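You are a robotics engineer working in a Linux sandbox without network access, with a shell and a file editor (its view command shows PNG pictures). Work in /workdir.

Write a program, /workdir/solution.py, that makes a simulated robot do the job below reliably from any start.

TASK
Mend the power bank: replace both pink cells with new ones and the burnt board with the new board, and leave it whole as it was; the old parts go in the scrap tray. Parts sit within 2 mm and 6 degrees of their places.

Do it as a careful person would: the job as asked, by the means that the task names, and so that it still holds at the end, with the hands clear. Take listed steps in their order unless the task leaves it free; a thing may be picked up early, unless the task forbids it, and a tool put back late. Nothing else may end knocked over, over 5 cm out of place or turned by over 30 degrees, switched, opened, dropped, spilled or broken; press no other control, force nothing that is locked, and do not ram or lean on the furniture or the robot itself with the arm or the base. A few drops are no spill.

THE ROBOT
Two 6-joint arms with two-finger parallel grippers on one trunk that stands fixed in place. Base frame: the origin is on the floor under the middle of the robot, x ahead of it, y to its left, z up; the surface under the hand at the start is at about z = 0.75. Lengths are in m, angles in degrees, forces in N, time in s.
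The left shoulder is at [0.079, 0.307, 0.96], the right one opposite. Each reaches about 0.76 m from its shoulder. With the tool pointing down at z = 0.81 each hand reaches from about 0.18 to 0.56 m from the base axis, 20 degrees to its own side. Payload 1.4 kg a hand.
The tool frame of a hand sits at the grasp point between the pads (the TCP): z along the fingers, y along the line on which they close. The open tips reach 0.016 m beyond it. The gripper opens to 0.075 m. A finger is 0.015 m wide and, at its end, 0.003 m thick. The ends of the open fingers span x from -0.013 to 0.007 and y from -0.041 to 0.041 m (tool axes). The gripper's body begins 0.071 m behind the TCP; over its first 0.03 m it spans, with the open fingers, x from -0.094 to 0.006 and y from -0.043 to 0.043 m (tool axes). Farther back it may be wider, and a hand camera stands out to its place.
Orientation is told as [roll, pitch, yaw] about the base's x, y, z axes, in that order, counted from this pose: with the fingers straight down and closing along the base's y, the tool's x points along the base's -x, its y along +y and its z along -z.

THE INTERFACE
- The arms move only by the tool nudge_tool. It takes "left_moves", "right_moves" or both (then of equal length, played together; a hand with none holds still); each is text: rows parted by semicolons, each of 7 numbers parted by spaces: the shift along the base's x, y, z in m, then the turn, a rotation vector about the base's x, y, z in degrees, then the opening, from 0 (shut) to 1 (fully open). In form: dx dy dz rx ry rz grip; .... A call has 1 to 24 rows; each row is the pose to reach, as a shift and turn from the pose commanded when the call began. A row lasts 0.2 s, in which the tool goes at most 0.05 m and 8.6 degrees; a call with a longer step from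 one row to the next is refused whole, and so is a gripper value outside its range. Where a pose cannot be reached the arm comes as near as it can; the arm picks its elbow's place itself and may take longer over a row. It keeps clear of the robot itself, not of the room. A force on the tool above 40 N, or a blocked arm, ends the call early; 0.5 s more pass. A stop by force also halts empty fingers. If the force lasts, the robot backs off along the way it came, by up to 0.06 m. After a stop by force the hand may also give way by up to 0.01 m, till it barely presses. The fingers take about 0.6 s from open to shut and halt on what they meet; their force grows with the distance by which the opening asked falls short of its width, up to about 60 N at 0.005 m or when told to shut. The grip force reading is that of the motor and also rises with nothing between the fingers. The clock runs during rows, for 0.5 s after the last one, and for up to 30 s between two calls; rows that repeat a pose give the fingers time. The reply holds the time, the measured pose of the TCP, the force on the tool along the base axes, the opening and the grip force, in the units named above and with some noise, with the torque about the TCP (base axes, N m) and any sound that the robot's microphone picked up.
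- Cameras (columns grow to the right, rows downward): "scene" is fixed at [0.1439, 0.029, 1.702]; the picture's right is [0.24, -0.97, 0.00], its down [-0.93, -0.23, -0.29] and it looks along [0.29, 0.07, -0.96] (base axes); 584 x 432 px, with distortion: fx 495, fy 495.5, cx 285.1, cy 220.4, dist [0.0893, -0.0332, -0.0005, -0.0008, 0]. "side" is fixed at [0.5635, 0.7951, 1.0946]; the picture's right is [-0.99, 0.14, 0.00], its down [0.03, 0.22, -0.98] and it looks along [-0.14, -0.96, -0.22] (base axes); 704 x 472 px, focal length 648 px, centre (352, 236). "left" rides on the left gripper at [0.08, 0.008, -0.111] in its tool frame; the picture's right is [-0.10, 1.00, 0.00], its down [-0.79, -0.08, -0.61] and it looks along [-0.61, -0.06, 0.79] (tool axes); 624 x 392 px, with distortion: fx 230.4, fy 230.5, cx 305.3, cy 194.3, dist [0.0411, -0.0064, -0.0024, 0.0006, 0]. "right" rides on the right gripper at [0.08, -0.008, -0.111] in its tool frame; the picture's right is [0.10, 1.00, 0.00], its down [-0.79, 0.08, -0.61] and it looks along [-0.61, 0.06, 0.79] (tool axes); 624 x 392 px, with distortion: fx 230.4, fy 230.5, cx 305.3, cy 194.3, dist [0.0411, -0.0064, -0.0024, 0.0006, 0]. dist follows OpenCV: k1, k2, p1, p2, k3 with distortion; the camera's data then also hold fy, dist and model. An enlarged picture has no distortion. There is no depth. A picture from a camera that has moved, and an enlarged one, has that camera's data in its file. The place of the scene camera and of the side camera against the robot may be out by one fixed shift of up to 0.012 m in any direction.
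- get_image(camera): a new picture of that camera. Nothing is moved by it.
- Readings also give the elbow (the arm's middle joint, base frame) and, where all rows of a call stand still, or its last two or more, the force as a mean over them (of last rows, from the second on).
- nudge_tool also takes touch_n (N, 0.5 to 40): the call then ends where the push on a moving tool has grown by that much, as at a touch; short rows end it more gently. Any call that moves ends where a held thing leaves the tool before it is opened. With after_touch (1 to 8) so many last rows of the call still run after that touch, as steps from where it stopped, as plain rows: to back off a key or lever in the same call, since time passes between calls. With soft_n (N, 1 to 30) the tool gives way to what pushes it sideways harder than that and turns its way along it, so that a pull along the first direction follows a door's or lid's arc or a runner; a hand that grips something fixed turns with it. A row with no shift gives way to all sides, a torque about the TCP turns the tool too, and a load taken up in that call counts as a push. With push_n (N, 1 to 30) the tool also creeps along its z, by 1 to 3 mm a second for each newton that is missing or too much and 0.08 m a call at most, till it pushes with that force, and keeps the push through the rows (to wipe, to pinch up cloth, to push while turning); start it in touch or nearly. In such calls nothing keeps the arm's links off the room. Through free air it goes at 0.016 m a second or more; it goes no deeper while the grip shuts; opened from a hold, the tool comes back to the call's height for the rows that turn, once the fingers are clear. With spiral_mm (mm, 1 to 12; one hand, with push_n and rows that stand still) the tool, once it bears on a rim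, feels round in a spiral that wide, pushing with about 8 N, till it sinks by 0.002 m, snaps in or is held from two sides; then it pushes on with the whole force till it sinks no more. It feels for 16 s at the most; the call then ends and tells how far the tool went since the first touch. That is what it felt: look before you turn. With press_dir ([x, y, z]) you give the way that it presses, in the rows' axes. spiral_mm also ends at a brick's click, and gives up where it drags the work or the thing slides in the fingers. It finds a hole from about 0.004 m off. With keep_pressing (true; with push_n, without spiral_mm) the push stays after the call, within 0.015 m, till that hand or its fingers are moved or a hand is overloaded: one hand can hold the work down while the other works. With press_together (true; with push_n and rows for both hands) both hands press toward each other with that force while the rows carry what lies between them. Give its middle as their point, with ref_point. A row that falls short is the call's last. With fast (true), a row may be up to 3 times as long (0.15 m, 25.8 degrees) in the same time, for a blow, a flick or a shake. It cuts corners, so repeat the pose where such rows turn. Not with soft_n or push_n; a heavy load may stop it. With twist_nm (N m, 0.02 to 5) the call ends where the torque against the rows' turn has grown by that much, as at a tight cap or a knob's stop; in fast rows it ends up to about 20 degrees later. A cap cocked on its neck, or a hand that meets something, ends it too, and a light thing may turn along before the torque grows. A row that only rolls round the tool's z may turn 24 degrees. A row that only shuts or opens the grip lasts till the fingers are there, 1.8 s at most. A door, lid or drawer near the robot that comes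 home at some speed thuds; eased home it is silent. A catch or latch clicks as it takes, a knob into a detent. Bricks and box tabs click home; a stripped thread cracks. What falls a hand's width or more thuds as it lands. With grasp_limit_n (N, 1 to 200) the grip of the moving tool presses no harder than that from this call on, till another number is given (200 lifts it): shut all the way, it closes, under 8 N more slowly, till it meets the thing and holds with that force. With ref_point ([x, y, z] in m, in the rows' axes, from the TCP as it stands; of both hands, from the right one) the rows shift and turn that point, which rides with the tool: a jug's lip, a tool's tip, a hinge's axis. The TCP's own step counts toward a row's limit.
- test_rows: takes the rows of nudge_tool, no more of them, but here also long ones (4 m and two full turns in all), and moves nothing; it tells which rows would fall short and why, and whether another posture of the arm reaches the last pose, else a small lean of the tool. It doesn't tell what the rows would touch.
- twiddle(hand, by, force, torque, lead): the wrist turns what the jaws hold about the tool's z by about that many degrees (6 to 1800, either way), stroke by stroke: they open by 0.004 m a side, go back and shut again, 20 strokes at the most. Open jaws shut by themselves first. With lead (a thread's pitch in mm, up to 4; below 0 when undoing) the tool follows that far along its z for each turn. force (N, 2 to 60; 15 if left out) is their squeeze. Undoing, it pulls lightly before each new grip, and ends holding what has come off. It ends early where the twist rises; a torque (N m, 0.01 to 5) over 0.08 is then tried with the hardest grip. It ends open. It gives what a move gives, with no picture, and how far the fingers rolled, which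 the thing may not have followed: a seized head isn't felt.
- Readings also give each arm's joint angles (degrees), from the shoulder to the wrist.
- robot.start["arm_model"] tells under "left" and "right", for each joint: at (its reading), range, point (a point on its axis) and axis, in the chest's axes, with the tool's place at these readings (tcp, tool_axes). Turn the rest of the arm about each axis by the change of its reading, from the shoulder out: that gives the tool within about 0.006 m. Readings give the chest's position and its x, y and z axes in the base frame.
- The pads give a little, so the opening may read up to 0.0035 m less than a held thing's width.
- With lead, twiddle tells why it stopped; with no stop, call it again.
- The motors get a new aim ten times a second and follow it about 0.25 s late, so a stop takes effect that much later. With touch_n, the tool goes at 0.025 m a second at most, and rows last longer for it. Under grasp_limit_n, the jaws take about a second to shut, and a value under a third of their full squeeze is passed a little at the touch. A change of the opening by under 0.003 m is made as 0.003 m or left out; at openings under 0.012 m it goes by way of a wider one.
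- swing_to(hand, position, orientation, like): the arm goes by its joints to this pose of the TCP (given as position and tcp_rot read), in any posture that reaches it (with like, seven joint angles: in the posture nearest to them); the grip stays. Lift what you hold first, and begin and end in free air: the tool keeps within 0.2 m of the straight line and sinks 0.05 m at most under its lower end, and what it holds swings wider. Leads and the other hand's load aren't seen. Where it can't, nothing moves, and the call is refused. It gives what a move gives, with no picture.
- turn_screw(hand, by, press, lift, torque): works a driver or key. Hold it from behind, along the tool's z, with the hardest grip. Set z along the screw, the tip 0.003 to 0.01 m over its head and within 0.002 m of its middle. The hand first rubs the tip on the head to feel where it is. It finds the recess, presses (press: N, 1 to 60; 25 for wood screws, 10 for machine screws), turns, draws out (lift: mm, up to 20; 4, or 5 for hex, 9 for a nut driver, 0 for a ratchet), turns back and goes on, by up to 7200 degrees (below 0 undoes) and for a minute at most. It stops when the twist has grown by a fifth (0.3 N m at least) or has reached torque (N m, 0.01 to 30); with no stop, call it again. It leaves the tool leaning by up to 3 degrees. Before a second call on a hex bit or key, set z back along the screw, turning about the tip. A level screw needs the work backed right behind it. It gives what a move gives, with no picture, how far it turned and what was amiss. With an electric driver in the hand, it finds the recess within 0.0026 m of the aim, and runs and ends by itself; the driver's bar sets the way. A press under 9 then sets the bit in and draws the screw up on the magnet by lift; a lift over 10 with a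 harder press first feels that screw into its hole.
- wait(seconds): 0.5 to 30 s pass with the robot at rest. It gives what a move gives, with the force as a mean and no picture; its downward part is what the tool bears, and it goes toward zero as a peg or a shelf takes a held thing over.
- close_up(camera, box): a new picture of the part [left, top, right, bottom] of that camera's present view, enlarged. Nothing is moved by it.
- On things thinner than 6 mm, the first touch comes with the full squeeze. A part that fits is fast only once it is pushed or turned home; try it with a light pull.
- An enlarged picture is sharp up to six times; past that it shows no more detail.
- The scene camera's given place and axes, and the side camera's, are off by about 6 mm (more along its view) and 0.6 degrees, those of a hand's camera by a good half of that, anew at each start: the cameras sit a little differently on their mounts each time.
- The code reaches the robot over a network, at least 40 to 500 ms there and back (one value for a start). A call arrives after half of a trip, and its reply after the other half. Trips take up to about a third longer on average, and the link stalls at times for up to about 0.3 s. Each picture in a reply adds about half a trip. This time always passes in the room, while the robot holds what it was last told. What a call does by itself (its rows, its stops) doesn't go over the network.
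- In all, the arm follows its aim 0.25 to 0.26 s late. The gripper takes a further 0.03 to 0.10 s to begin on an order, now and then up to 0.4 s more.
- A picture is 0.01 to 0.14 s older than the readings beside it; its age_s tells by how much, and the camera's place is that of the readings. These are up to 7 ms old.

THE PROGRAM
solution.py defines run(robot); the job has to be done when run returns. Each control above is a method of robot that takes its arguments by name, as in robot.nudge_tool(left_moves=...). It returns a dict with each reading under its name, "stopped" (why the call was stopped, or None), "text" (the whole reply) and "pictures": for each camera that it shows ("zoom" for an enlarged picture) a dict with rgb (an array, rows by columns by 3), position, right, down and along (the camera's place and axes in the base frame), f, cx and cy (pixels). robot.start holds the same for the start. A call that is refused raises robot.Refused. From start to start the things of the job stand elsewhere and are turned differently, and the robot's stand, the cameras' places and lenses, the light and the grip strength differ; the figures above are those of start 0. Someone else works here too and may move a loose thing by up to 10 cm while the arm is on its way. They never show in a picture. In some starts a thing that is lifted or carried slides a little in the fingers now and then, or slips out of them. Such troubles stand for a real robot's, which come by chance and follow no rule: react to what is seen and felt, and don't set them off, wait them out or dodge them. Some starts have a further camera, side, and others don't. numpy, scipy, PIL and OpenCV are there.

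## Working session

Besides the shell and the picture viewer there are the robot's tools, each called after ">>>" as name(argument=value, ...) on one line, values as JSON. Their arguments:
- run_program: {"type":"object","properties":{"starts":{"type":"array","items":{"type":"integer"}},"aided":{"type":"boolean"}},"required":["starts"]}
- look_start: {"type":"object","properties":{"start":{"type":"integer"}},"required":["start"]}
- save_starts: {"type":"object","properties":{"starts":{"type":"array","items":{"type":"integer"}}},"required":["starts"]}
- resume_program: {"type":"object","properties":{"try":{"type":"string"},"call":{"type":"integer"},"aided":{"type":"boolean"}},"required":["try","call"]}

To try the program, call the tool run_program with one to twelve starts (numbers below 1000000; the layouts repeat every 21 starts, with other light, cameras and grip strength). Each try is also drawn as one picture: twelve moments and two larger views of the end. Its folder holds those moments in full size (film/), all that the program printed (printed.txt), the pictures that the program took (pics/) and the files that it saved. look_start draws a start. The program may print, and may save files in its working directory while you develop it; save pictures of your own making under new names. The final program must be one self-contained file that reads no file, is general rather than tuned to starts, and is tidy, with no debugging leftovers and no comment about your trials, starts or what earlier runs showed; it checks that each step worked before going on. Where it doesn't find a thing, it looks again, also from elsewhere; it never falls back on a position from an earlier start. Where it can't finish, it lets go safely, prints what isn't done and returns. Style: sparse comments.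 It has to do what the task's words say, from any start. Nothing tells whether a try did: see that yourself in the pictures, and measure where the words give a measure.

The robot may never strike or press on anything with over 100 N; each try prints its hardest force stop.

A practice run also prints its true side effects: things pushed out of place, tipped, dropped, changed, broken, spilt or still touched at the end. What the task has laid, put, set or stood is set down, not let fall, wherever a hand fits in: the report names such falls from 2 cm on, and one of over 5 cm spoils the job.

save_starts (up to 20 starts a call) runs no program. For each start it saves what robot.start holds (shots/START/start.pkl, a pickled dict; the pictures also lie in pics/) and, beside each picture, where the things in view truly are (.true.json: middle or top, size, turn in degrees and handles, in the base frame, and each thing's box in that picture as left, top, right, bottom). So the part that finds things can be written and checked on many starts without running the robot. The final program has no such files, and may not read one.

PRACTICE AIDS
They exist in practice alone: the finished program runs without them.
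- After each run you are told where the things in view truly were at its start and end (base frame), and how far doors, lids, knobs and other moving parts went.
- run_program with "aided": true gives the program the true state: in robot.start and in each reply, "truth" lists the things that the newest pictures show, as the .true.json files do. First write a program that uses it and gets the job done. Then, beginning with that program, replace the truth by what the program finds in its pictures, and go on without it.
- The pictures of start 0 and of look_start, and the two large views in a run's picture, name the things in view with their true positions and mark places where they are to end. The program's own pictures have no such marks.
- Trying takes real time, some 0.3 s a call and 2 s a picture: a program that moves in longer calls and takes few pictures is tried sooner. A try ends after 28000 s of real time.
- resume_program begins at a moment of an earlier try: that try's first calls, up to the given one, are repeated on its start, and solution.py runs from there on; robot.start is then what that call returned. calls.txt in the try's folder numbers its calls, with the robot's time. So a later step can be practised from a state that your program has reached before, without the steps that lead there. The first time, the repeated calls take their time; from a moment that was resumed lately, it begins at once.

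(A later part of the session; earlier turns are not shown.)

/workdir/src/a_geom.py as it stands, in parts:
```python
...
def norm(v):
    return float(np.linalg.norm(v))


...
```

```bash
cd /workdir && ls runs/072_start20 runs/072_start20/film | head -40; cat > measure.py <<'E'
import numpy as np
# start: case0, case, board, cell, cell, lid, tray, pink, pink, burnt  (x, y, z, turn) as reported
D={
20:[(.482,-.103,.763,-117),(.492,-.108,.763,-116),(.515,-.062,.763,-117),(.478,-.101,.763,-116),(.507,-.115,.763,-116),(.499,-.096,.768,-116),(.456,-.265,0,-90),(.481,-.262,.763,0),(.443,-.266,.763,0),(.427,-.282,.758,0)],
226:[(.328,-.071,.763,-116),(.325,-.07,.763,-116),(.347,-.024,.763,-116),(.339,-.077,.763,-116),(.31,-.063,.763,-116),(.331,-.058,.768,-116),(.306,-.218,0,-90),(.278,-.224,.763,0),(.317,-.224,.763,0),(.344,-.218,.758,0)],
227:[(.55,.117,.763,-47),(.536,.125,.763,-48),(.502,.162,.763,-48),(.524,.114,.763,-47),(.548,.136,.763,-47),(.527,.135,.768,-48),(.639,-.13,0,-57),(.646,-.108,.763,0),(.67,-.143,.763,0),(.614,-.147,.758,0)],
228:[(.378,.004,.763,-54),(.375,.002,.763,-55),(.345,.043,.763,-55),(.362,-.008,.763,-55),(.388,.011,.763,-55),(.367,.013,.768,-55),(.356,-.167,0,-90),(.352,-.18,.763,0),(.391,-.173,.763,0),(.326,-.161,.758,0)],
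229:[(.45,-.154,.763,-103),(.452,-.153,.763,-103),(.463,-.104,.763,-103),(.468,-.157,.763,-102),(.436,-.15,.763,-103),(.455,-.14,.768,-103),(.306,-.217,0,-90),(.278,-.222,.763,0),(.319,-.223,.763,0),(.346,-.217,.758,0)],
231:[(.455,-.157,.763,-107),(.468,-.163,.763,-106),(.482,-.115,.763,-107),(.452,-.159,.763,-106),(.483,-.168,.763,-106),(.472,-.15,.768,-106),(.369,-.04,0,-66),(.37,-.032,.763,0),(.331,-.05,.763,0),(.404,-.024,.758,0)],
232:[(.493,.057,.763,-110),(.491,.061,.763,-109),(.508,.11,.763,-110),(.506,.056,.763,-110),(.476,.067,.763,-110),(.496,.075,.768,-109),(.519,-.085,0,92),(.493,-.092,.763,0),(.557,-.09,.763,0),(.53,-.086,.758,0)],
233:[(.376,-.005,.763,-123),(.386,.01,.763,-123),(.414,.053,.763,-122),(.4,.001,.763,-123),(.372,.018,.763,-123),(.394,.021,.768,-123),(.356,-.167,0,-90),(.327,-.174,.763,0),(.393,-.173,.763,0),(.366,-.168,.758,0)],
234:[(.305,.038,.763,-100),(.304,.042,.763,-101),(.314,.092,.763,-101),(.32,.039,.763,-101),(.288,.045,.763,-101),(.307,.056,.768,-101),(.307,-.118,0,-90),(.335,-.117,.763,0),(.268,-.123,.763,0),(.308,-.129,.758,0)],
235:[(.473,-.01,.763,-79),(.467,-.008,.763,-80),(.459,.043,.763,-80),(.451,-.01,.763,-80),(.483,-.005,.763,-80),(.465,.006,.768,-79),(.612,-.086,0,-46),(.594,-.077,.763,0),(.614,-.108,.763,0),(.649,-.064,.758,0)],
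236:[(.444,-.125,.763,178),(.443,-.125,.763,179),(.494,-.127,.763,178),(.442,-.142,.763,179),(.443,-.109,.763,179),(.457,-.126,.768,179),(.395,.084,0,-154),(.412,.062,.763,0),(.385,.119,.763,0),(.391,.093,.758,0)],
237:[(.523,-.149,.763,-100),(.536,-.132,.763,-100),(.545,-.081,.763,-101),(.552,-.134,.763,-100),(.52,-.129,.763,-100),(.539,-.118,.768,-100),(.43,-.043,0,126),(.436,-.056,.763,0),(.466,-.025,.763,0),(.408,-.063,.758,0)]}
def loc(p,b):
    a=np.radians(b[3]); d=np.subtract(p[:2],b[:2])*1e3
    return np.array([d[0]*np.cos(a)+d[1]*np.sin(a),-d[0]*np.sin(a)+d[1]*np.cos(a)])
for s,(c0,c,b,n1,n2,l,t,*old) in D.items():
    e=[np.linalg.norm(loc(b,c)-(-50.7,0))]+[np.linalg.norm(np.abs(loc(n,c))-(0,16)) for n in (n1,n2)]+[np.linalg.norm(loc(l,c)-(-13.9,0))]
    print(s,'off mm',np.round(e,1),'turn',max(abs(p[3]-c[3]) for p in (b,n1,n2,l)),'in tray',all((np.abs(loc(o,t))<(45,58)).all() and o[2]<.765 for o in old),'case moved %.0f'%np.linalg.norm(loc(c,c0)))
E
python3 measure.py
python3 - <<'E'
import cv2,numpy as np,glob
ims=[]
for s in (20,226,227,228,229,231,232,233,234,235,236,237):
    fs=sorted(glob.glob('/workdir/runs/072_start%d/film/*'%s))
    im=cv2.imread('/workdir/runs/072_start%d/film.png'%s)[600:,40:600]
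    cv2.putText(im,str(s),(12,24),0,.8,(0,255,255),2); ims.append(cv2.resize(im,(490,350),interpolation=cv2.INTER_AREA))
cv2.imwrite('/workdir/v/a.png',np.vstack([np.hstack(ims[k:k+3]) for k in (0,3,6,9)]))
E
```

```text
runs/072_start20:
calls.txt
film
film.png
pics
printed.txt
solution.py

runs/072_start20/film:
00_0s.png
01_39s.png
02_93s.png
03_131s.png
04_191s.png
05_268s.png
06_419s.png
07_555s.png
08_685s.png
09_797s.png
10_967s.png
11_1087s.png
20 off mm [0.9 0.4 0.6 1. ] turn 1 in tray True case moved 11
226 off mm [0.5 0.4 0.6 0.5] turn 0 in tray True case moved 3
227 off mm [0.7 0.3 0.3 0.4] turn 1 in tray True case moved 16
228 off mm [1.1 0.8 0.2 0.4] turn 0 in tray True case moved 4
229 off mm [0.6 0.6 0.7 0.6] turn 1 in tray True case moved 2
231 off mm [0.7 0.7 0.7 0.4] turn 1 in tray True case moved 14
232 off mm [1.2 0.2 0.8 1. ] turn 1 in tray True case moved 4
233 off mm [0.6 0.6 0.9 0.8] turn 1 in tray True case moved 18
234 off mm [0.4 0.3 0.3 0.5] turn 0 in tray True case moved 4
235 off mm [1.3 0.8 0.3 0.5] turn 1 in tray True case moved 6
236 off mm [1.2 1.2 0.3 0.8] turn 1 in tray True case moved 1
237 off mm [1.1 0.8 0.3 0.7] turn 1 in tray True case moved 21
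```

View /workdir/v/a.png

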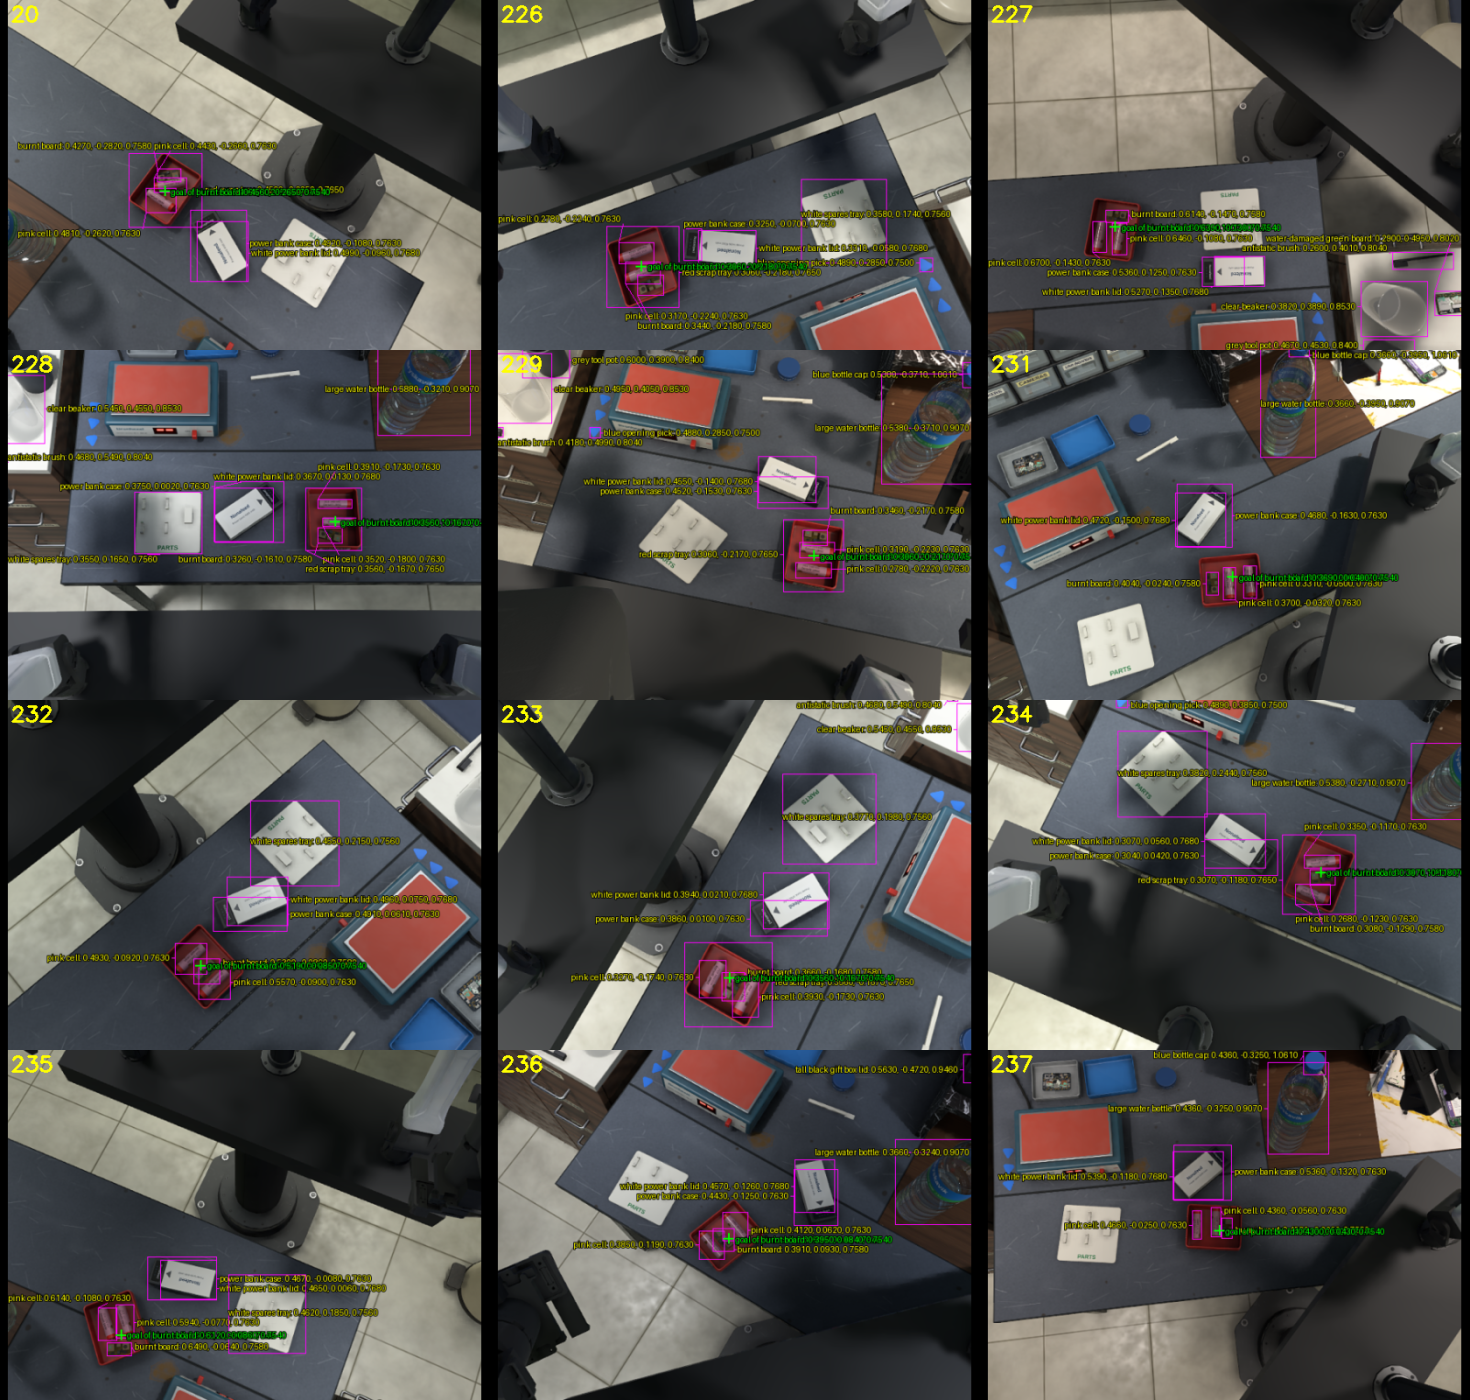

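```bash
cd /workdir && ls runs/072_start20/pics | tail -12; tail -60 runs/072_start20/calls.txt | cut -c1-140 | head -30
```

```text
771_zoom.json
771_zoom.png
773_zoom.json
773_zoom.png
776_zoom.json
776_zoom.png
779_zoom.json
779_zoom.png
785_zoom.json
785_zoom.png
799_zoom.json
799_zoom.png
686 1005.1 s close_up
687 1006.9 s nudge_tool
688 1007.0 s close_up
689 1008.7 s nudge_tool
690 1010.4 s nudge_tool
691 1010.5 s close_up
692 1011.6 s wait
693 1011.7 s close_up
694 1013.3 s nudge_tool
695 1014.7 s nudge_tool
696 1014.8 s close_up
697 1016.5 s nudge_tool
698 1017.7 s nudge_tool
699 1018.9 s nudge_tool
700 1020.1 s nudge_tool
701 1021.7 s nudge_tool
702 1023.5 s nudge_tool
703 1025.1 s nudge_tool
704 1027.5 s nudge_tool
705 1028.7 s nudge_tool
706 1030.1 s nudge_tool
707 1030.2 s close_up
708 1031.7 s nudge_tool
709 1033.5 s nudge_tool
710 1033.6 s close_up
711 1039.1 s nudge_tool
712 1040.8 s nudge_tool
713 1045.0 s nudge_tool
714 1046.0 s nudge_tool
715 1046.1 s close_up
```

```bash
cd /workdir && cat > clipview.py <<'E'
import cv2,numpy as np,glob,sys
run=sys.argv[1]; ims=[]
for s in sys.argv[2:]:
    fs=sorted(glob.glob('/workdir/runs/%s_start%s/pics/*_zoom.png'%(run,s)),key=lambda f:int(f.split('/')[-1].split('_')[0]))
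    pick=None
    for f in fs[::-1][6:22]:
        im=cv2.imread(f); h=cv2.cvtColor(im,cv2.COLOR_BGR2HSV)
        y=((h[...,0]>17)&(h[...,0]<33)&(h[...,1]>140)&(h[...,2]>70)).sum()
        if y>900: pick=im; break
    im=cv2.resize(pick if pick is not None else im*0,(468,294),interpolation=cv2.INTER_AREA)
    cv2.putText(im,s,(8,22),0,.7,(255,255,0),2); ims.append(im)
while len(ims)%3: ims.append(ims[0]*0)
cv2.imwrite('/workdir/v/a.png',np.vstack([np.hstack(ims[k:k+3]) for k in range(0,len(ims),3)]))
E
python3 clipview.py 072 20 226 227 228 229 231 232 233 234 235 236 237
```

```text
(no output)
```

View /workdir/v/a.png

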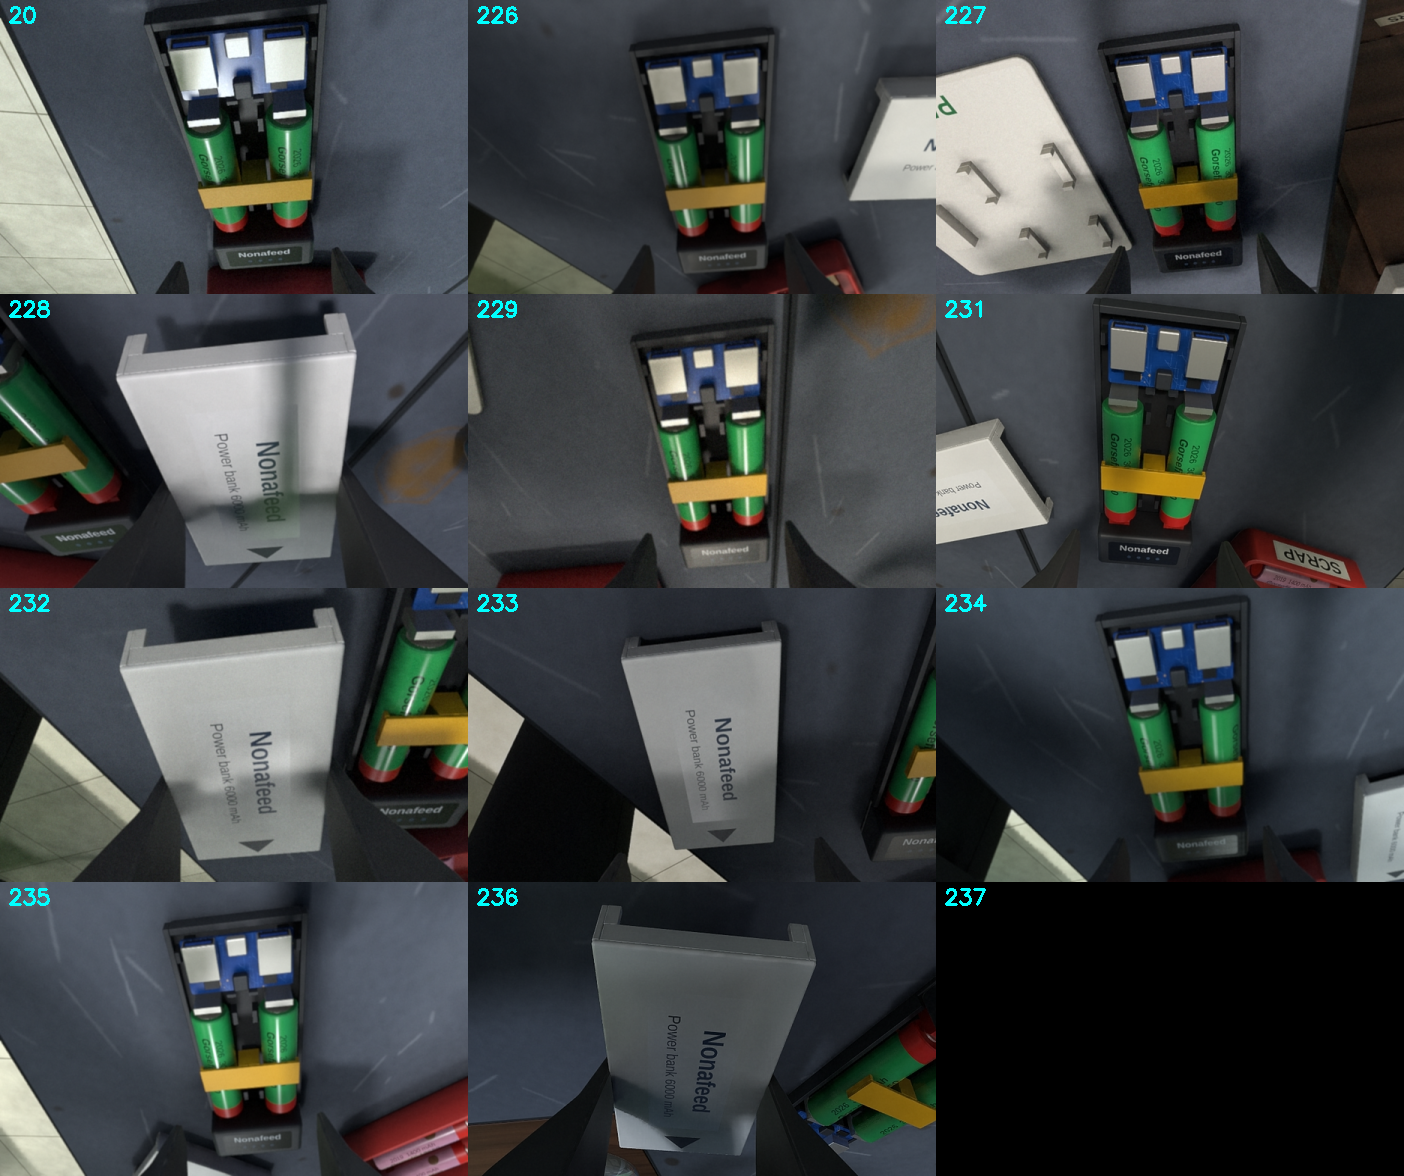

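```bash
cd /workdir && sed -i 's/\[6:22\]/[6:70]/' clipview.py && python3 clipview.py 072 237 && cp v/a.png v/b.png
```

```text
(no output)
```

View /workdir/v/b.png

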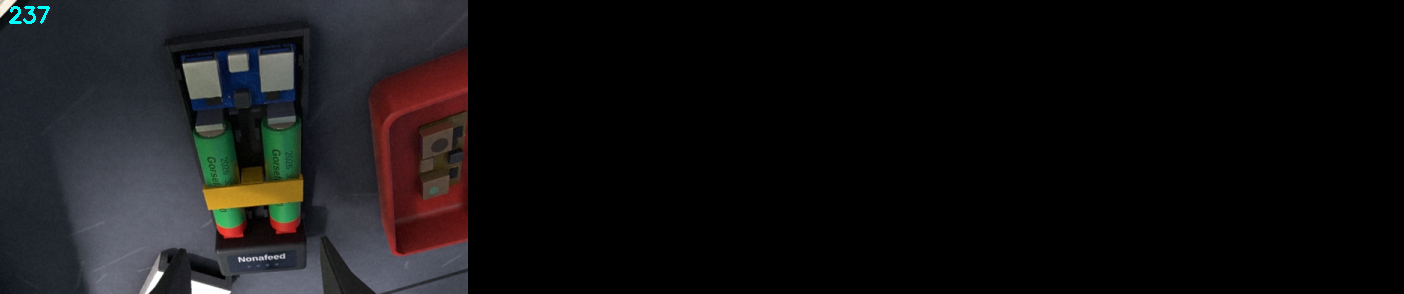

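>>> run_program(starts=[238,239,240,241,242,243,244,245,246,251,252,257])

```text
start 238: the program ran to its end; ended at 1174 s after 649 calls; force stops 0; side effects: none; picture: runs/073_start238/film.png
truly, at the start (base frame, m): power bank case middle [0.364, -0.06, 0.763], turned -72.0 degrees; new board middle [0.394, 0.13, 0.766], turned -86.0 degrees; new green cell middle [0.585, -0.128, 0.759], turned -151.0 degrees; new green cell middle [0.268, 0.153, 0.759], turned 97.0 degrees; white power bank lid middle [0.359, -0.047, 0.768], turned -72.0 degrees; scrap tray top [0.355, -0.215, 0.754], turned -90.0 degrees; red scrap tray middle [0.355, -0.215, 0.765], turned -90.0 degrees; white spares tray middle [0.379, 0.169, 0.756], turned -86.0 degrees; blue bottle cap middle [0.588, -0.371, 1.061], turned -50.0 degrees; large water bottle middle [0.588, -0.371, 0.907], turned -50.0 degrees; warmer switch middle [0.537, 0.064, 0.783], slid to -0.0 (shut 0.0, open 0.016); screen warmer middle [0.62, 0.13, 0.785], turned -90.0 degrees; blue opening pick middle [0.539, 0.285, 0.75], turned -81.0 degrees; blue opening pick middle [0.579, 0.286, 0.75], turned -100.0 degrees; clear beaker middle [0.545, 0.405, 0.853], turned -90.0 degrees
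truly, at the end (base frame, m): power bank case middle [0.355, -0.059, 0.763], turned -70.0 degrees; new board middle [0.338, -0.011, 0.763], turned -70.0 degrees; new green cell middle [0.37, -0.054, 0.763], turned -70.0 degrees; new green cell middle [0.339, -0.065, 0.763], turned -70.0 degrees; yellow cell clip middle [0.355, -0.059, 0.767], turned -70.0 degrees; white power bank lid middle [0.35, -0.046, 0.768], turned -70.0 degrees; pink cell middle [0.328, -0.222, 0.763], turned -90.0 degrees; pink cell middle [0.395, -0.221, 0.763], turned -89.0 degrees; burnt board middle [0.371, -0.217, 0.758], turned -180.0 degrees; scrap tray top [0.356, -0.216, 0.754], turned -90.0 degrees; blue bottle cap middle [0.588, -0.371, 1.061], turned -50.0 degrees; red scrap tray middle [0.356, -0.216, 0.765], turned -90.0 degrees; clear beaker middle [0.545, 0.405, 0.853], turned -90.0 degrees; large water bottle middle [0.588, -0.371, 0.907], turned -50.0 degrees; antistatic brush middle [0.468, 0.499, 0.804], turned -86.0 degrees; white spares tray middle [0.379, 0.169, 0.756], turned -86.0 degrees
truly, parts that move: warmer switch slides from 0 (shut) to 16 (open) mm: -0 at the start, -0 to -0 on the way, -0 at the end
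The power bank is mended.

start 239: the program ran to its end; ended at 1035 s after 720 calls; force stops 0; side effects: none; picture: runs/073_start239/film.png
truly, at the start (base frame, m): power bank case middle [0.383, -0.085, 0.763], turned -144.0 degrees; new board middle [0.375, 0.048, 0.766], turned -90.0 degrees; new green cell middle [0.482, 0.102, 0.759], turned -25.0 degrees; new green cell middle [0.402, 0.265, 0.759], turned 160.0 degrees; white power bank lid middle [0.395, -0.076, 0.768], turned -144.0 degrees; burnt board middle [0.425, -0.055, 0.763], turned -144.0 degrees; scrap tray top [0.535, -0.17, 0.754], turned -172.0 degrees; white spares tray middle [0.363, 0.088, 0.756], turned -90.0 degrees; red scrap tray middle [0.535, -0.17, 0.765], turned -172.0 degrees; large water bottle middle [0.638, -0.371, 0.907], turned -50.0 degrees; blue bottle cap middle [0.638, -0.371, 1.061], turned -50.0 degrees; warmer switch middle [0.587, 0.064, 0.783], slid to -0.0 (shut 0.0, open 0.016)
truly, at the end (base frame, m): power bank case middle [0.397, -0.088, 0.763], turned -145.0 degrees; new board middle [0.439, -0.059, 0.763], turned -145.0 degrees; new green cell middle [0.406, -0.101, 0.763], turned -145.0 degrees; new green cell middle [0.388, -0.074, 0.763], turned -145.0 degrees; white power bank lid middle [0.409, -0.08, 0.768], turned -145.0 degrees; pink cell middle [0.548, -0.199, 0.763], turned 9.0 degrees; pink cell middle [0.519, -0.16, 0.763], turned -82.0 degrees; burnt board middle [0.555, -0.148, 0.758], turned 8.0 degrees; scrap tray top [0.536, -0.171, 0.754], turned -172.0 degrees; blue bottle cap middle [0.638, -0.371, 1.061], turned -50.0 degrees; antistatic brush middle [0.518, 0.499, 0.804], turned -86.0 degrees;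 large water bottle middle [0.638, -0.371, 0.907], turned -50.0 degrees; clear beaker middle [0.595, 0.405, 0.853], turned -90.0 degrees
truly, parts that move: warmer switch slides from 0 (shut) to 16 (open) mm: -0 at the start, -0 to -0 on the way, -0 at the end
The power bank is mended.

start 240: the program ran to its end; ended at 832 s after 600 calls; force stops 0; side effects: none; picture: runs/073_start240/film.png
truly, at the start (base frame, m): power bank case middle [0.412, -0.057, 0.763], turned -92.0 degrees; new board middle [0.439, 0.094, 0.766], turned -70.0 degrees; new green cell middle [0.559, -0.13, 0.759], turned 34.0 degrees; new green cell middle [0.282, 0.107, 0.759], turned -116.0 degrees; white power bank lid middle [0.412, -0.043, 0.768], turned -92.0 degrees; burnt board middle [0.413, -0.006, 0.763], turned -92.0 degrees; scrap tray top [0.405, -0.215, 0.754], turned -90.0 degrees; red scrap tray middle [0.405, -0.215, 0.765], turned -90.0 degrees; antistatic brush middle [0.518, 0.499, 0.804], turned -86.0 degrees; clear beaker middle [0.595, 0.405, 0.853], turned -90.0 degrees; kitchen scale tare button middle [0.544, 0.645, 0.819], slid to -0.0 (shut 0.0, open 0.002); water-damaged green board middle [0.605, 0.545, 0.802], turned -86.0 degrees; white spares tray middle [0.414, 0.128, 0.756], turned -70.0 degrees; blue bottle cap middle [0.638, -0.371, 1.061], turned -50.0 degrees; blue opening pick middle [0.589, 0.285, 0.75], turned -81.0 degrees; large water bottle middle [0.638, -0.371, 0.907], turned -50.0 degrees
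truly, at the end (base frame, m): power bank case middle [0.411, -0.056, 0.763], turned -92.0 degrees; new board middle [0.413, -0.005, 0.763], turned -92.0 degrees; new green cell middle [0.395, -0.056, 0.763], turned -92.0 degrees; new green cell middle [0.428, -0.057, 0.763], turned -92.0 degrees; white power bank lid middle [0.412, -0.042, 0.768], turned -92.0 degrees; pink cell middle [0.405, -0.232, 0.763], turned -90.0 degrees; pink cell middle [0.37, -0.227, 0.763], turned -89.0 degrees; burnt board middle [0.437, -0.218, 0.758], turned 0.0 degrees; scrap tray top [0.407, -0.218, 0.754], turned -90.0 degrees; blue bottle cap middle [0.638, -0.371, 1.061], turned -50.0 degrees; red scrap tray middle [0.407, -0.218, 0.765], turned -90.0 degrees; antistatic brush middle [0.518, 0.499, 0.804], turned -86.0 degrees; clear beaker middle [0.595, 0.405, 0.853], turned -90.0 degrees; large water bottle middle [0.638, -0.371, 0.907], turned -50.0 degrees
truly, parts that move: kitchen scale tare button slides from 0 (shut) to 2 (open) mm: -0 at the start, -0 to -0 on the way, -0 at the end; warmer switch slides from 0 (shut) to 16 (open) mm: -0 at the start, -0 to -0 on the way, -0 at the end
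The power bank is mended.

start 241: the program ran to its end; ended at 995 s after 709 calls; force stops 0; side effects: none; picture: runs/073_start241/film.png
truly, at the start (base frame, m): power bank case middle [0.461, -0.065, 0.763], turned -79.0 degrees; new board middle [0.495, 0.056, 0.766], turned -83.0 degrees; new green cell middle [0.597, 0.2, 0.759], turned 167.0 degrees; new green cell middle [0.606, 0.088, 0.759], turned -60.0 degrees; white power bank lid middle [0.458, -0.052, 0.768], turned -79.0 degrees; scrap tray top [0.635, -0.092, 0.754], turned -38.0 degrees; white spares tray middle [0.478, 0.095, 0.756], turned -83.0 degrees; red scrap tray middle [0.635, -0.092, 0.765], turned -38.0 degrees; warmer switch middle [0.687, 0.064, 0.783], slid to -0.0 (shut 0.0, open 0.016); large water bottle middle [0.738, -0.371, 0.907], turned -50.0 degrees
truly, at the end (base frame, m): power bank case middle [0.46, -0.062, 0.763], turned -79.0 degrees; new board middle [0.45, -0.012, 0.763], turned -78.0 degrees; new green cell middle [0.444, -0.065, 0.763], turned -78.0 degrees; new green cell middle [0.476, -0.059, 0.763], turned -78.0 degrees; white power bank lid middle [0.458, -0.048, 0.768], turned -79.0 degrees; pink cell middle [0.665, -0.093, 0.763], turned -129.0 degrees; pink cell middle [0.636, -0.07, 0.763], turned -128.0 degrees; burnt board middle [0.623, -0.115, 0.758], turned 52.0 degrees; scrap tray top [0.636, -0.092, 0.754], turned -38.0 degrees
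truly, parts that move: warmer switch slides from 0 (shut) to 16 (open) mm: -0 at the start, -0 to -0 on the way, -0 at the end
The power bank is mended.

start 242: the program ran to its end; ended at 790 s after 537 calls; force stops 0; side effects: none; picture: runs/073_start242/film.png
truly, at the start (base frame, m): power bank case middle [0.329, -0.01, 0.763], turned -128.0 degrees; new board middle [0.38, 0.169, 0.766], turned -79.0 degrees; new green cell middle [0.416, 0.331, 0.759], turned 14.0 degrees; new green cell middle [0.498, 0.155, 0.759], turned 67.0 degrees; white power bank lid middle [0.338, 0.001, 0.768], turned -128.0 degrees; burnt board middle [0.361, 0.03, 0.763], turned -128.0 degrees; scrap tray top [0.507, -0.031, 0.754], turned -107.0 degrees; white spares tray middle [0.36, 0.206, 0.756], turned -79.0 degrees; warmer switch middle [0.537, 0.164, 0.783], slid to -0.0 (shut 0.0, open 0.016); blue bottle cap middle [0.588, -0.271, 1.061], turned -50.0 degrees; red scrap tray middle [0.507, -0.031, 0.765], turned -107.0 degrees; large water bottle middle [0.588, -0.271, 0.907], turned -50.0 degrees; screen warmer middle [0.62, 0.23, 0.785], turned -90.0 degrees; blue opening pick middle [0.539, 0.385, 0.75], turned -81.0 degrees; blue opening pick middle [0.579, 0.386, 0.75], turned -100.0 degrees
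truly, at the end (base frame, m): power bank case middle [0.327, -0.011, 0.763], turned -128.0 degrees; new board middle [0.359, 0.029, 0.763], turned -128.0 degrees; new green cell middle [0.314, -0.001, 0.763], turned -128.0 degrees; new green cell middle [0.34, -0.021, 0.763], turned -128.0 degrees; white power bank lid middle [0.336, 0.0, 0.768], turned -128.0 degrees; pink cell middle [0.51, -0.018, 0.763], turned -16.0 degrees; pink cell middle [0.492, -0.057, 0.763], turned -17.0 degrees; burnt board middle [0.552, -0.048, 0.758], turned -16.0 degrees; scrap tray top [0.511, -0.034, 0.754], turned -107.0 degrees; blue bottle cap middle [0.588, -0.271, 1.061], turned -50.0 degrees; large water bottle middle [0.588, -0.271, 0.907], turned -50.0 degrees; white spares tray middle [0.36, 0.206, 0.756], turned -79.0 degrees; clear beaker middle [0.545, 0.505, 0.853], turned -90.0 degrees
truly, parts that move: warmer switch slides from 0 (shut) to 16 (open) mm: -0 at the start, -0 to -0 on the way, -0 at the end
The power bank is mended.

start 243: the program ran to its end; ended at 950 s after 614 calls; force stops 0; side effects: none; picture: runs/073_start243/film.png
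truly, at the start (base frame, m): power bank case middle [0.364, -0.078, 0.763], turned -129.0 degrees; new board middle [0.407, 0.101, 0.766], turned -85.0 degrees; new green cell middle [0.494, 0.02, 0.759], turned -173.0 degrees; new green cell middle [0.484, 0.197, 0.759], turned -49.0 degrees; white power bank lid middle [0.372, -0.067, 0.768], turned -129.0 degrees; burnt board middle [0.396, -0.038, 0.763], turned -129.0 degrees; scrap tray top [0.526, -0.109, 0.754], turned 128.0 degrees; red scrap tray middle [0.526, -0.109, 0.765], turned 128.0 degrees; antistatic brush middle [0.518, 0.499, 0.804], turned -86.0 degrees; clear beaker middle [0.595, 0.405, 0.853], turned -90.0 degrees; large water bottle middle [0.638, -0.371, 0.907], turned -50.0 degrees; blue bottle cap middle [0.638, -0.371, 1.061], turned -50.0 degrees; kitchen scale tare button middle [0.544, 0.645, 0.819], slid to -0.0 (shut 0.0, open 0.002); white spares tray middle [0.391, 0.14, 0.756], turned -85.0 degrees; water-damaged green board middle [0.605, 0.545, 0.802], turned -86.0 degrees; warmer switch middle [0.587, 0.064, 0.783], slid to -0.0 (shut 0.0, open 0.016)
truly, at the end (base frame, m): power bank case middle [0.36, -0.079, 0.763], turned -129.0 degrees; new board middle [0.392, -0.039, 0.763], turned -130.0 degrees; new green cell middle [0.347, -0.068, 0.763], turned -129.0 degrees; new green cell middle [0.372, -0.089, 0.763], turned -129.0 degrees; white power bank lid middle [0.369, -0.068, 0.768], turned -129.0 degrees; pink cell middle [0.51, -0.132, 0.763], turned -51.0 degrees; pink cell middle [0.554, -0.096, 0.763], turned -51.0 degrees; burnt board middle [0.536, -0.106, 0.758], turned 39.0 degrees; scrap tray top [0.527, -0.11, 0.754], turned 129.0 degrees; blue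 bottle cap middle [0.638, -0.371, 1.061], turned -50.0 degrees; antistatic brush middle [0.518, 0.499, 0.804], turned -86.0 degrees; white spares tray middle [0.391, 0.14, 0.756], turned -85.0 degrees; clear beaker middle [0.595, 0.405, 0.853], turned -90.0 degrees; large water bottle middle [0.638, -0.371, 0.907], turned -50.0 degrees
truly, parts that move: kitchen scale tare button slides from 0 (shut) to 2 (open) mm: -0 at the start, -0 to -0 on the way, -0 at the end; warmer switch slides from 0 (shut) to 16 (open) mm: -0 at the start, -0 to -0 on the way, -0 at the end
Setback: the new cell is not to be seen
The power bank is mended.

start 244: the program ran to its end; ended at 1107 s after 695 calls; force stops 0; side effects: none; picture: runs/073_start244/film.png
truly, at the start (base frame, m): power bank case middle [0.503, -0.114, 0.763], turned -154.0 degrees; new board middle [0.487, 0.141, 0.766], turned -142.0 degrees; new green cell middle [0.556, 0.063, 0.759], turned 62.0 degrees; new green cell middle [0.582, 0.296, 0.759], turned -47.0 degrees; white power bank lid middle [0.516, -0.108, 0.768], turned -154.0 degrees; burnt board middle [0.549, -0.092, 0.763], turned -154.0 degrees; scrap tray top [0.354, -0.037, 0.754], turned 50.0 degrees; blue bottle cap middle [0.366, -0.324, 1.061], turned -95.0 degrees; large water bottle middle [0.366, -0.324, 0.907], turned -95.0 degrees; red scrap tray middle [0.354, -0.037, 0.765], turned 50.0 degrees; white spares tray middle [0.511, 0.174, 0.756], turned -142.0 degrees; warmer switch middle [0.637, 0.019, 0.783], slid to -0.0 (shut 0.0, open 0.016); clear swing hood middle [0.474, -0.504, 0.943], turned to -0.0 degrees (shut 0.0, open 72.0); tall black gift box lid middle [0.563, -0.472, 0.946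], turned -135.0 degrees; blue swing-hood box middle [0.482, -0.512, 0.912], turned -135.0 degrees; white glue spreader middle [0.629, -0.219, 0.753], turned -127.0 degrees
truly, at the end (base frame, m): power bank case middle [0.501, -0.112, 0.763], turned -153.0 degrees; new board middle [0.546, -0.088, 0.763], turned -153.0 degrees; new green cell middle [0.508, -0.126, 0.763], turned -153.0 degrees; new green cell middle [0.493, -0.097, 0.763], turned -153.0 degrees; yellow cell clip middle [0.501, -0.112, 0.767], turned -153.0 degrees; white power bank lid middle [0.513, -0.105, 0.768], turned -153.0 degrees; pink cell middle [0.329, -0.026, 0.763], turned -130.0 degrees; pink cell middle [0.376, -0.065, 0.763], turned -131.0 degrees; burnt board middle [0.362, -0.045, 0.758], turned -40.0 degrees; scrap tray top [0.354, -0.038, 0.754], turned 50.0 degrees; blue bottle cap middle [0.366, -0.324, 1.061], turned -95.0 degrees; large water bottle middle [0.366, -0.324, 0.907], turned -95.0 degrees; clear swing hood middle [0.474, -0.504, 0.943], turned to -0.0 degrees (shut 0.0, open 72.0); white lotion bottle cap middle [0.482, -0.609, 1.048], turned -108.0 degrees; blue swing-hood box middle [0.482, -0.512, 0.912], turned -135.0 degrees; steel wristwatch middle [0.35, -0.615, 0.899], turned -107.0 degrees
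truly, parts that move: warmer switch slides from 0 (shut) to 16 (open) mm: -0 at the start, -0 to -0 on the way, -0 at the end; clear swing hood turns from 0 (shut) to 72 (open) degrees: -0 at the start, -0 to -0 on the way, -0 at the end; watch bracelet end turns from 0 (shut) to 100 (open) degrees: -0 at the start, -0 to -0 on the way, -0 at the end
Setback: the new board is not to be seen
The power bank is mended.

start 245: the program ran to its end; ended at 1074 s after 686 calls; force stops 0; side effects: none; picture: runs/073_start245/film.png
truly, at the start (base frame, m): power bank case middle [0.486, -0.126, 0.763], turned -108.0 degrees; new board middle [0.356, 0.023, 0.766], turned -88.0 degrees; new green cell middle [0.253, -0.158, 0.759], turned -65.0 degrees; new green cell middle [0.32, -0.055, 0.759], turned 174.0 degrees; white power bank lid middle [0.49, -0.112, 0.768], turned -108.0 degrees; scrap tray top [0.305, -0.265, 0.754], turned -90.0 degrees; white spares tray middle [0.343, 0.062, 0.756], turned -88.0 degrees; red scrap tray middle [0.305, -0.265, 0.765], turned -90.0 degrees; warmer switch middle [0.487, 0.014, 0.783], slid to -0.0 (shut 0.0, open 0.016); blue bottle cap middle [0.538, -0.421, 1.061], turned -50.0 degrees; large water bottle middle [0.538, -0.421, 0.907], turned -50.0 degrees; screen warmer middle [0.57, 0.08, 0.785], turned -90.0 degrees; blue opening pick middle [0.489, 0.235, 0.75], turned -81.0 degrees; clear beaker middle [0.495, 0.355, 0.853], turned -90.0 degrees
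truly, at the end (base frame, m): power bank case middle [0.476, -0.133, 0.763], turned -107.0 degrees; new board middle [0.491, -0.085, 0.763], turned -108.0 degrees; new green cell middle [0.461, -0.128, 0.763], turned -107.0 degrees; new green cell middle [0.492, -0.138, 0.763], turned -107.0 degrees; yellow cell clip middle [0.476, -0.133, 0.767], turned -106.0 degrees; white power bank lid middle [0.48, -0.12, 0.768], turned -107.0 degrees; pink cell middle [0.276, -0.273, 0.763], turned -90.0 degrees; pink cell middle [0.311, -0.275, 0.763], turned -90.0 degrees; burnt board middle [0.347, -0.269, 0.758], turned 179.0 degrees; scrap tray top [0.306, -0.267, 0.754], turned -90.0 degrees; blue bottle cap middle [0.538, -0.421, 1.061], turned -50.0 degrees; clear beaker middle [0.495, 0.355, 0.853], turned -90.0 degrees; antistatic brush middle [0.418, 0.449, 0.804], turned -86.0 degrees; large water bottle middle [0.538, -0.421, 0.907], turned -50.0 degrees; red scrap tray middle [0.306, -0.267, 0.765], turned -90.0 degrees; water-damaged green board middle [0.505, 0.495, 0.802], turned -86.0 degrees
truly, parts that move: warmer switch slides from 0 (shut) to 16 (open) mm: -0 at the start, -0 to -0 on the way, -0 at the end; kitchen scale tare button slides from 0 (shut) to 2 (open) mm: -0 at the start, -0 to -0 on the way, -0 at the end
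Setback: the lid is not to be seen
The power bank is mended.

start 246: the program ran to its end; ended at 894 s after 586 calls; force stops 0; side effects: none; picture: runs/073_start246/film.png
truly, at the start (base frame, m): power bank case middle [0.342, 0.027, 0.763], turned -131.0 degrees; new board middle [0.427, 0.14, 0.766], turned -89.0 degrees; new green cell middle [0.505, -0.012, 0.759], turned -37.0 degrees; new green cell middle [0.282, 0.271, 0.759], turned -120.0 degrees; white power bank lid middle [0.351, 0.037, 0.768], turned -131.0 degrees; scrap tray top [0.355, -0.115, 0.754], turned -90.0 degrees; red scrap tray middle [0.355, -0.115, 0.765], turned -90.0 degrees; white spares tray middle [0.414, 0.18, 0.756], turned -89.0 degrees; warmer switch middle [0.537, 0.164, 0.783], slid to -0.0 (shut 0.0, open 0.016); large water bottle middle [0.588, -0.271, 0.907], turned -50.0 degrees; screen warmer middle [0.62, 0.23, 0.785], turned -90.0 degrees
truly, at the end (base frame, m): power bank case middle [0.342, 0.028, 0.763], turned -131.0 degrees; new board middle [0.375, 0.067, 0.763], turned -130.0 degrees; new green cell middle [0.329, 0.039, 0.763], turned -131.0 degrees; new green cell middle [0.354, 0.018, 0.763], turned -131.0 degrees; white power bank lid middle [0.351, 0.039, 0.768], turned -130.0 degrees; pink cell middle [0.388, -0.12, 0.763], turned -75.0 degrees; pink cell middle [0.327, -0.119, 0.763], turned -74.0 degrees; burnt board middle [0.364, -0.124, 0.758], turned 16.0 degrees; scrap tray top [0.356, -0.116, 0.754], turned -90.0 degrees; blue bottle cap middle [0.588, -0.271, 1.061], turned -50.0 degrees; large water bottle middle [0.588, -0.271, 0.907], turned -50.0 degrees; clear beaker middle [0.545, 0.505, 0.853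], turned -90.0 degrees; white spares tray middle [0.414, 0.18, 0.756], turned -89.0 degrees; red scrap tray middle [0.356, -0.116, 0.765], turned -90.0 degrees; antistatic brush middle [0.468, 0.599, 0.804], turned -86.0 degrees
truly, parts that move: warmer switch slides from 0 (shut) to 16 (open) mm: -0 at the start, -0 to -0 on the way, -0 at the end
The power bank is mended.

start 251: the program ran to its end; ended at 1235 s after 791 calls; force stops 0; side effects: none; picture: runs/073_start251/film.png
truly, at the start (base frame, m): power bank case middle [0.482, -0.103, 0.763], turned -117.0 degrees; new board middle [0.436, 0.014, 0.766], turned -91.0 degrees; new green cell middle [0.591, -0.029, 0.759], turned -150.0 degrees; new green cell middle [0.614, -0.144, 0.759], turned 179.0 degrees; white power bank lid middle [0.488, -0.09, 0.768], turned -117.0 degrees; scrap tray top [0.455, -0.265, 0.754], turned -90.0 degrees; white spares tray middle [0.425, 0.054, 0.756], turned -91.0 degrees; red scrap tray middle [0.455, -0.265, 0.765], turned -90.0 degrees; warmer switch middle [0.637, 0.014, 0.783], slid to -0.0 (shut 0.0, open 0.016); blue opening pick middle [0.639, 0.235, 0.75], turned -81.0 degrees; large water bottle middle [0.688, -0.421, 0.907], turned -50.0 degrees; clear beaker middle [0.645, 0.355, 0.853], turned -90.0 degrees; screen warmer middle [0.72, 0.08, 0.785], turned -90.0 degrees; blue opening pick middle [0.679, 0.236, 0.75], turned -100.0 degrees; antistatic brush middle [0.568, 0.449, 0.804], turned -86.0 degrees
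truly, at the end (base frame, m): power bank case middle [0.483, -0.103, 0.763], turned -116.0 degrees; new board middle [0.505, -0.057, 0.763], turned -117.0 degrees; new green cell middle [0.497, -0.11, 0.763], turned -117.0 degrees; new green cell middle [0.468, -0.095, 0.763], turned -116.0 degrees; white power bank lid middle [0.489, -0.09, 0.768], turned -116.0 degrees; pink cell middle [0.497, -0.261, 0.763], turned 90.0 degrees; pink cell middle [0.427, -0.276, 0.763], turned -60.0 degrees; burnt board middle [0.476, -0.269, 0.758], turned -1.0 degrees; scrap tray top [0.455, -0.265, 0.754], turned -90.0 degrees; red scrap tray middle [0.455, -0.265, 0.765], turned -90.0 degrees; blue bottle cap middle [0.688, -0.421, 1.061], turned -50.0 degrees; antistatic brush middle [0.568, 0.449, 0.804], turned -86.0 degrees
truly, parts that move: warmer switch slides from 0 (shut) to 16 (open) mm: -0 at the start, -0 to -0 on the way, -0 at the end
Setback: something is in the way of the burnt board
The power bank is mended.

start 252: the program ran to its end; ended at 1096 s after 722 calls; force stops 0; side effects: none; picture: runs/073_start252/film.png
truly, at the start (base frame, m): power bank case middle [0.455, -0.157, 0.763], turned -107.0 degrees; new board middle [0.521, 0.118, 0.766], turned -146.0 degrees; new green cell middle [0.629, 0.052, 0.759], turned 116.0 degrees; new green cell middle [0.519, -0.003, 0.759], turned 127.0 degrees; white power bank lid middle [0.46, -0.144, 0.768], turned -107.0 degrees; burnt board middle [0.471, -0.108, 0.763], turned -107.0 degrees; scrap tray top [0.368, -0.04, 0.754], turned -66.0 degrees; large water bottle middle [0.366, -0.395, 0.907], turned -95.0 degrees; blue bottle cap middle [0.366, -0.395,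 1.061], turned -95.0 degrees; red scrap tray middle [0.368, -0.04, 0.765], turned -66.0 degrees; white glue spreader middle [0.629, -0.29, 0.753], turned -127.0 degrees; warmer switch middle [0.637, -0.052, 0.783], slid to -0.0 (shut 0.0, open 0.016); clear swing hood middle [0.473, -0.575, 0.943], turned to -0.0 degrees (shut 0.0, open 72.0); tall black gift box lid middle [0.563, -0.543, 0.946], turned -135.0 degrees; blue swing-hood box middle [0.482, -0.583, 0.912], turned -135.0 degrees; tall black gift box middle [0.563, -0.543, 0.92], turned -135.0 degrees
truly, at the end (base frame, m): power bank case middle [0.464, -0.156, 0.763], turned -107.0 degrees; new board middle [0.479, -0.107, 0.763], turned -107.0 degrees; new green cell middle [0.449, -0.151, 0.763], turned -106.0 degrees; new green cell middle [0.48, -0.161, 0.763], turned -106.0 degrees; yellow cell clip middle [0.464, -0.156, 0.767], turned -107.0 degrees; white power bank lid middle [0.468, -0.143, 0.768], turned -107.0 degrees; pink cell middle [0.349, -0.058, 0.763], turned -66.0 degrees; pink cell middle [0.401, -0.022, 0.763], turned 114.0 degrees; burnt board middle [0.377, -0.035, 0.758], turned 24.0 degrees; scrap tray top [0.37, -0.041, 0.754], turned -66.0 degrees; blue bottle cap middle [0.366, -0.395, 1.061], turned -95.0 degrees; large water bottle middle [0.366, -0.395, 0.907], turned -95.0 degrees; clear swing hood middle [0.473, -0.575, 0.943], turned to -0.0 degrees (shut 0.0, open 72.0); blue swing-hood box middle [0.482, -0.583, 0.912], turned -135.0 degrees; tall black gift box lid middle [0.563, -0.543, 0.946], turned -135.0 degrees; white lotion bottle cap middle [0.482, -0.68, 1.048], turned -108.0 degrees
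truly, parts that move: warmer switch slides from 0 (shut) to 16 (open) mm: -0 at the start, -0 to -0 on the way, -0 at the end; clear swing hood turns from 0 (shut) to 72 (open) degrees: -0 at the start, -0 to -0 on the way, -0 at the end
Setback: the new cell is not to be seen
Setback: the right arm was stopped: stopped in row 1 (left hand): the held thing left the tool; the commanded pose is now the measured one
The power bank is mended.

start 257: the program ran to its end; ended at 1255 s after 750 calls; force stops 0; side effects: none; picture: runs/073_start257/film.png
truly, at the start (base frame, m): power bank case middle [0.444, -0.125, 0.763], turned 178.0 degrees; new board middle [0.527, 0.183, 0.766], turned -131.0 degrees; new green cell middle [0.582, 0.08, 0.759], turned 164.0 degrees; new green cell middle [0.632, 0.134, 0.759], turned -23.0 degrees; white power bank lid middle [0.458, -0.125, 0.768], turned 178.0 degrees; burnt board middle [0.494, -0.127, 0.763], turned 178.0 degrees; scrap tray top [0.392, 0.08, 0.754], turned -154.0 degrees; large water bottle middle [0.366, -0.325, 0.907], turned -95.0 degrees; blue bottle cap middle [0.366, -0.325, 1.061], turned -95.0 degrees; clear swing hood middle [0.473, -0.505, 0.943], turned to -0.0 degrees (shut 0.0, open 72.0); blue swing-hood box middle [0.482, -0.512, 0.912], turned -135.0 degrees; tall black gift box lid middle [0.563, -0.472, 0.946], turned -135.0 degrees; tall black gift box middle [0.563, -0.472, 0.92], turned -135.0 degrees; red scrap tray middle [0.392, 0.08, 0.765], turned -154.0 degrees; white glue spreader middle [0.629, -0.22, 0.753], turned -127.0 degrees; pink lip care carton middle [0.532, -0.551, 0.932], turned -115.0 degrees
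truly, at the end (base frame, m): power bank case middle [0.445, -0.127, 0.763], turned 179.0 degrees; new board middle [0.496, -0.128, 0.763], turned 178.0 degrees; new green cell middle [0.445, -0.111, 0.763], turned 179.0 degrees; new green cell middle [0.444, -0.144, 0.763], turned 178.0 degrees; white power bank lid middle [0.459, -0.128, 0.768], turned 179.0 degrees; pink cell middle [0.412, 0.061, 0.763], turned 25.0 degrees; pink cell middle [0.384, 0.124, 0.763], turned 26.0 degrees; burnt board middle [0.393, 0.093, 0.758], turned 115.0 degrees; scrap tray top [0.395, 0.084, 0.754], turned -155.0 degrees; blue bottle cap middle [0.366, -0.325, 1.061], turned -95.0 degrees; large water bottle middle [0.366, -0.325, 0.907], turned -95.0 degrees; clear swing hood middle [0.473, -0.505, 0.943], turned to -0.0 degrees (shut 0.0, open 72.0); white lotion bottle cap middle [0.482, -0.609, 1.048], turned -108.0 degrees; blue swing-hood box middle [0.482, -0.512, 0.912], turned -135.0 degrees; steel wristwatch middle [0.35, -0.615, 0.899], turned -107.0 degrees; tall black gift box lid middle [0.563, -0.472, 0.946], turned -135.0 degrees
truly, parts that move: clear swing hood turns from 0 (shut) to 72 (open) degrees: -0 at the start, -0 to -0 on the way, -0 at the end; watch bracelet end turns from 0 (shut) to 100 (open) degrees: -0 at the start, -0 to -0 on the way, -0 at the end; warmer switch slides from 0 (shut) to 16 (open) mm: -0 at the start, -0 to -0 on the way, -0 at the end
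The power bank is mended.
```

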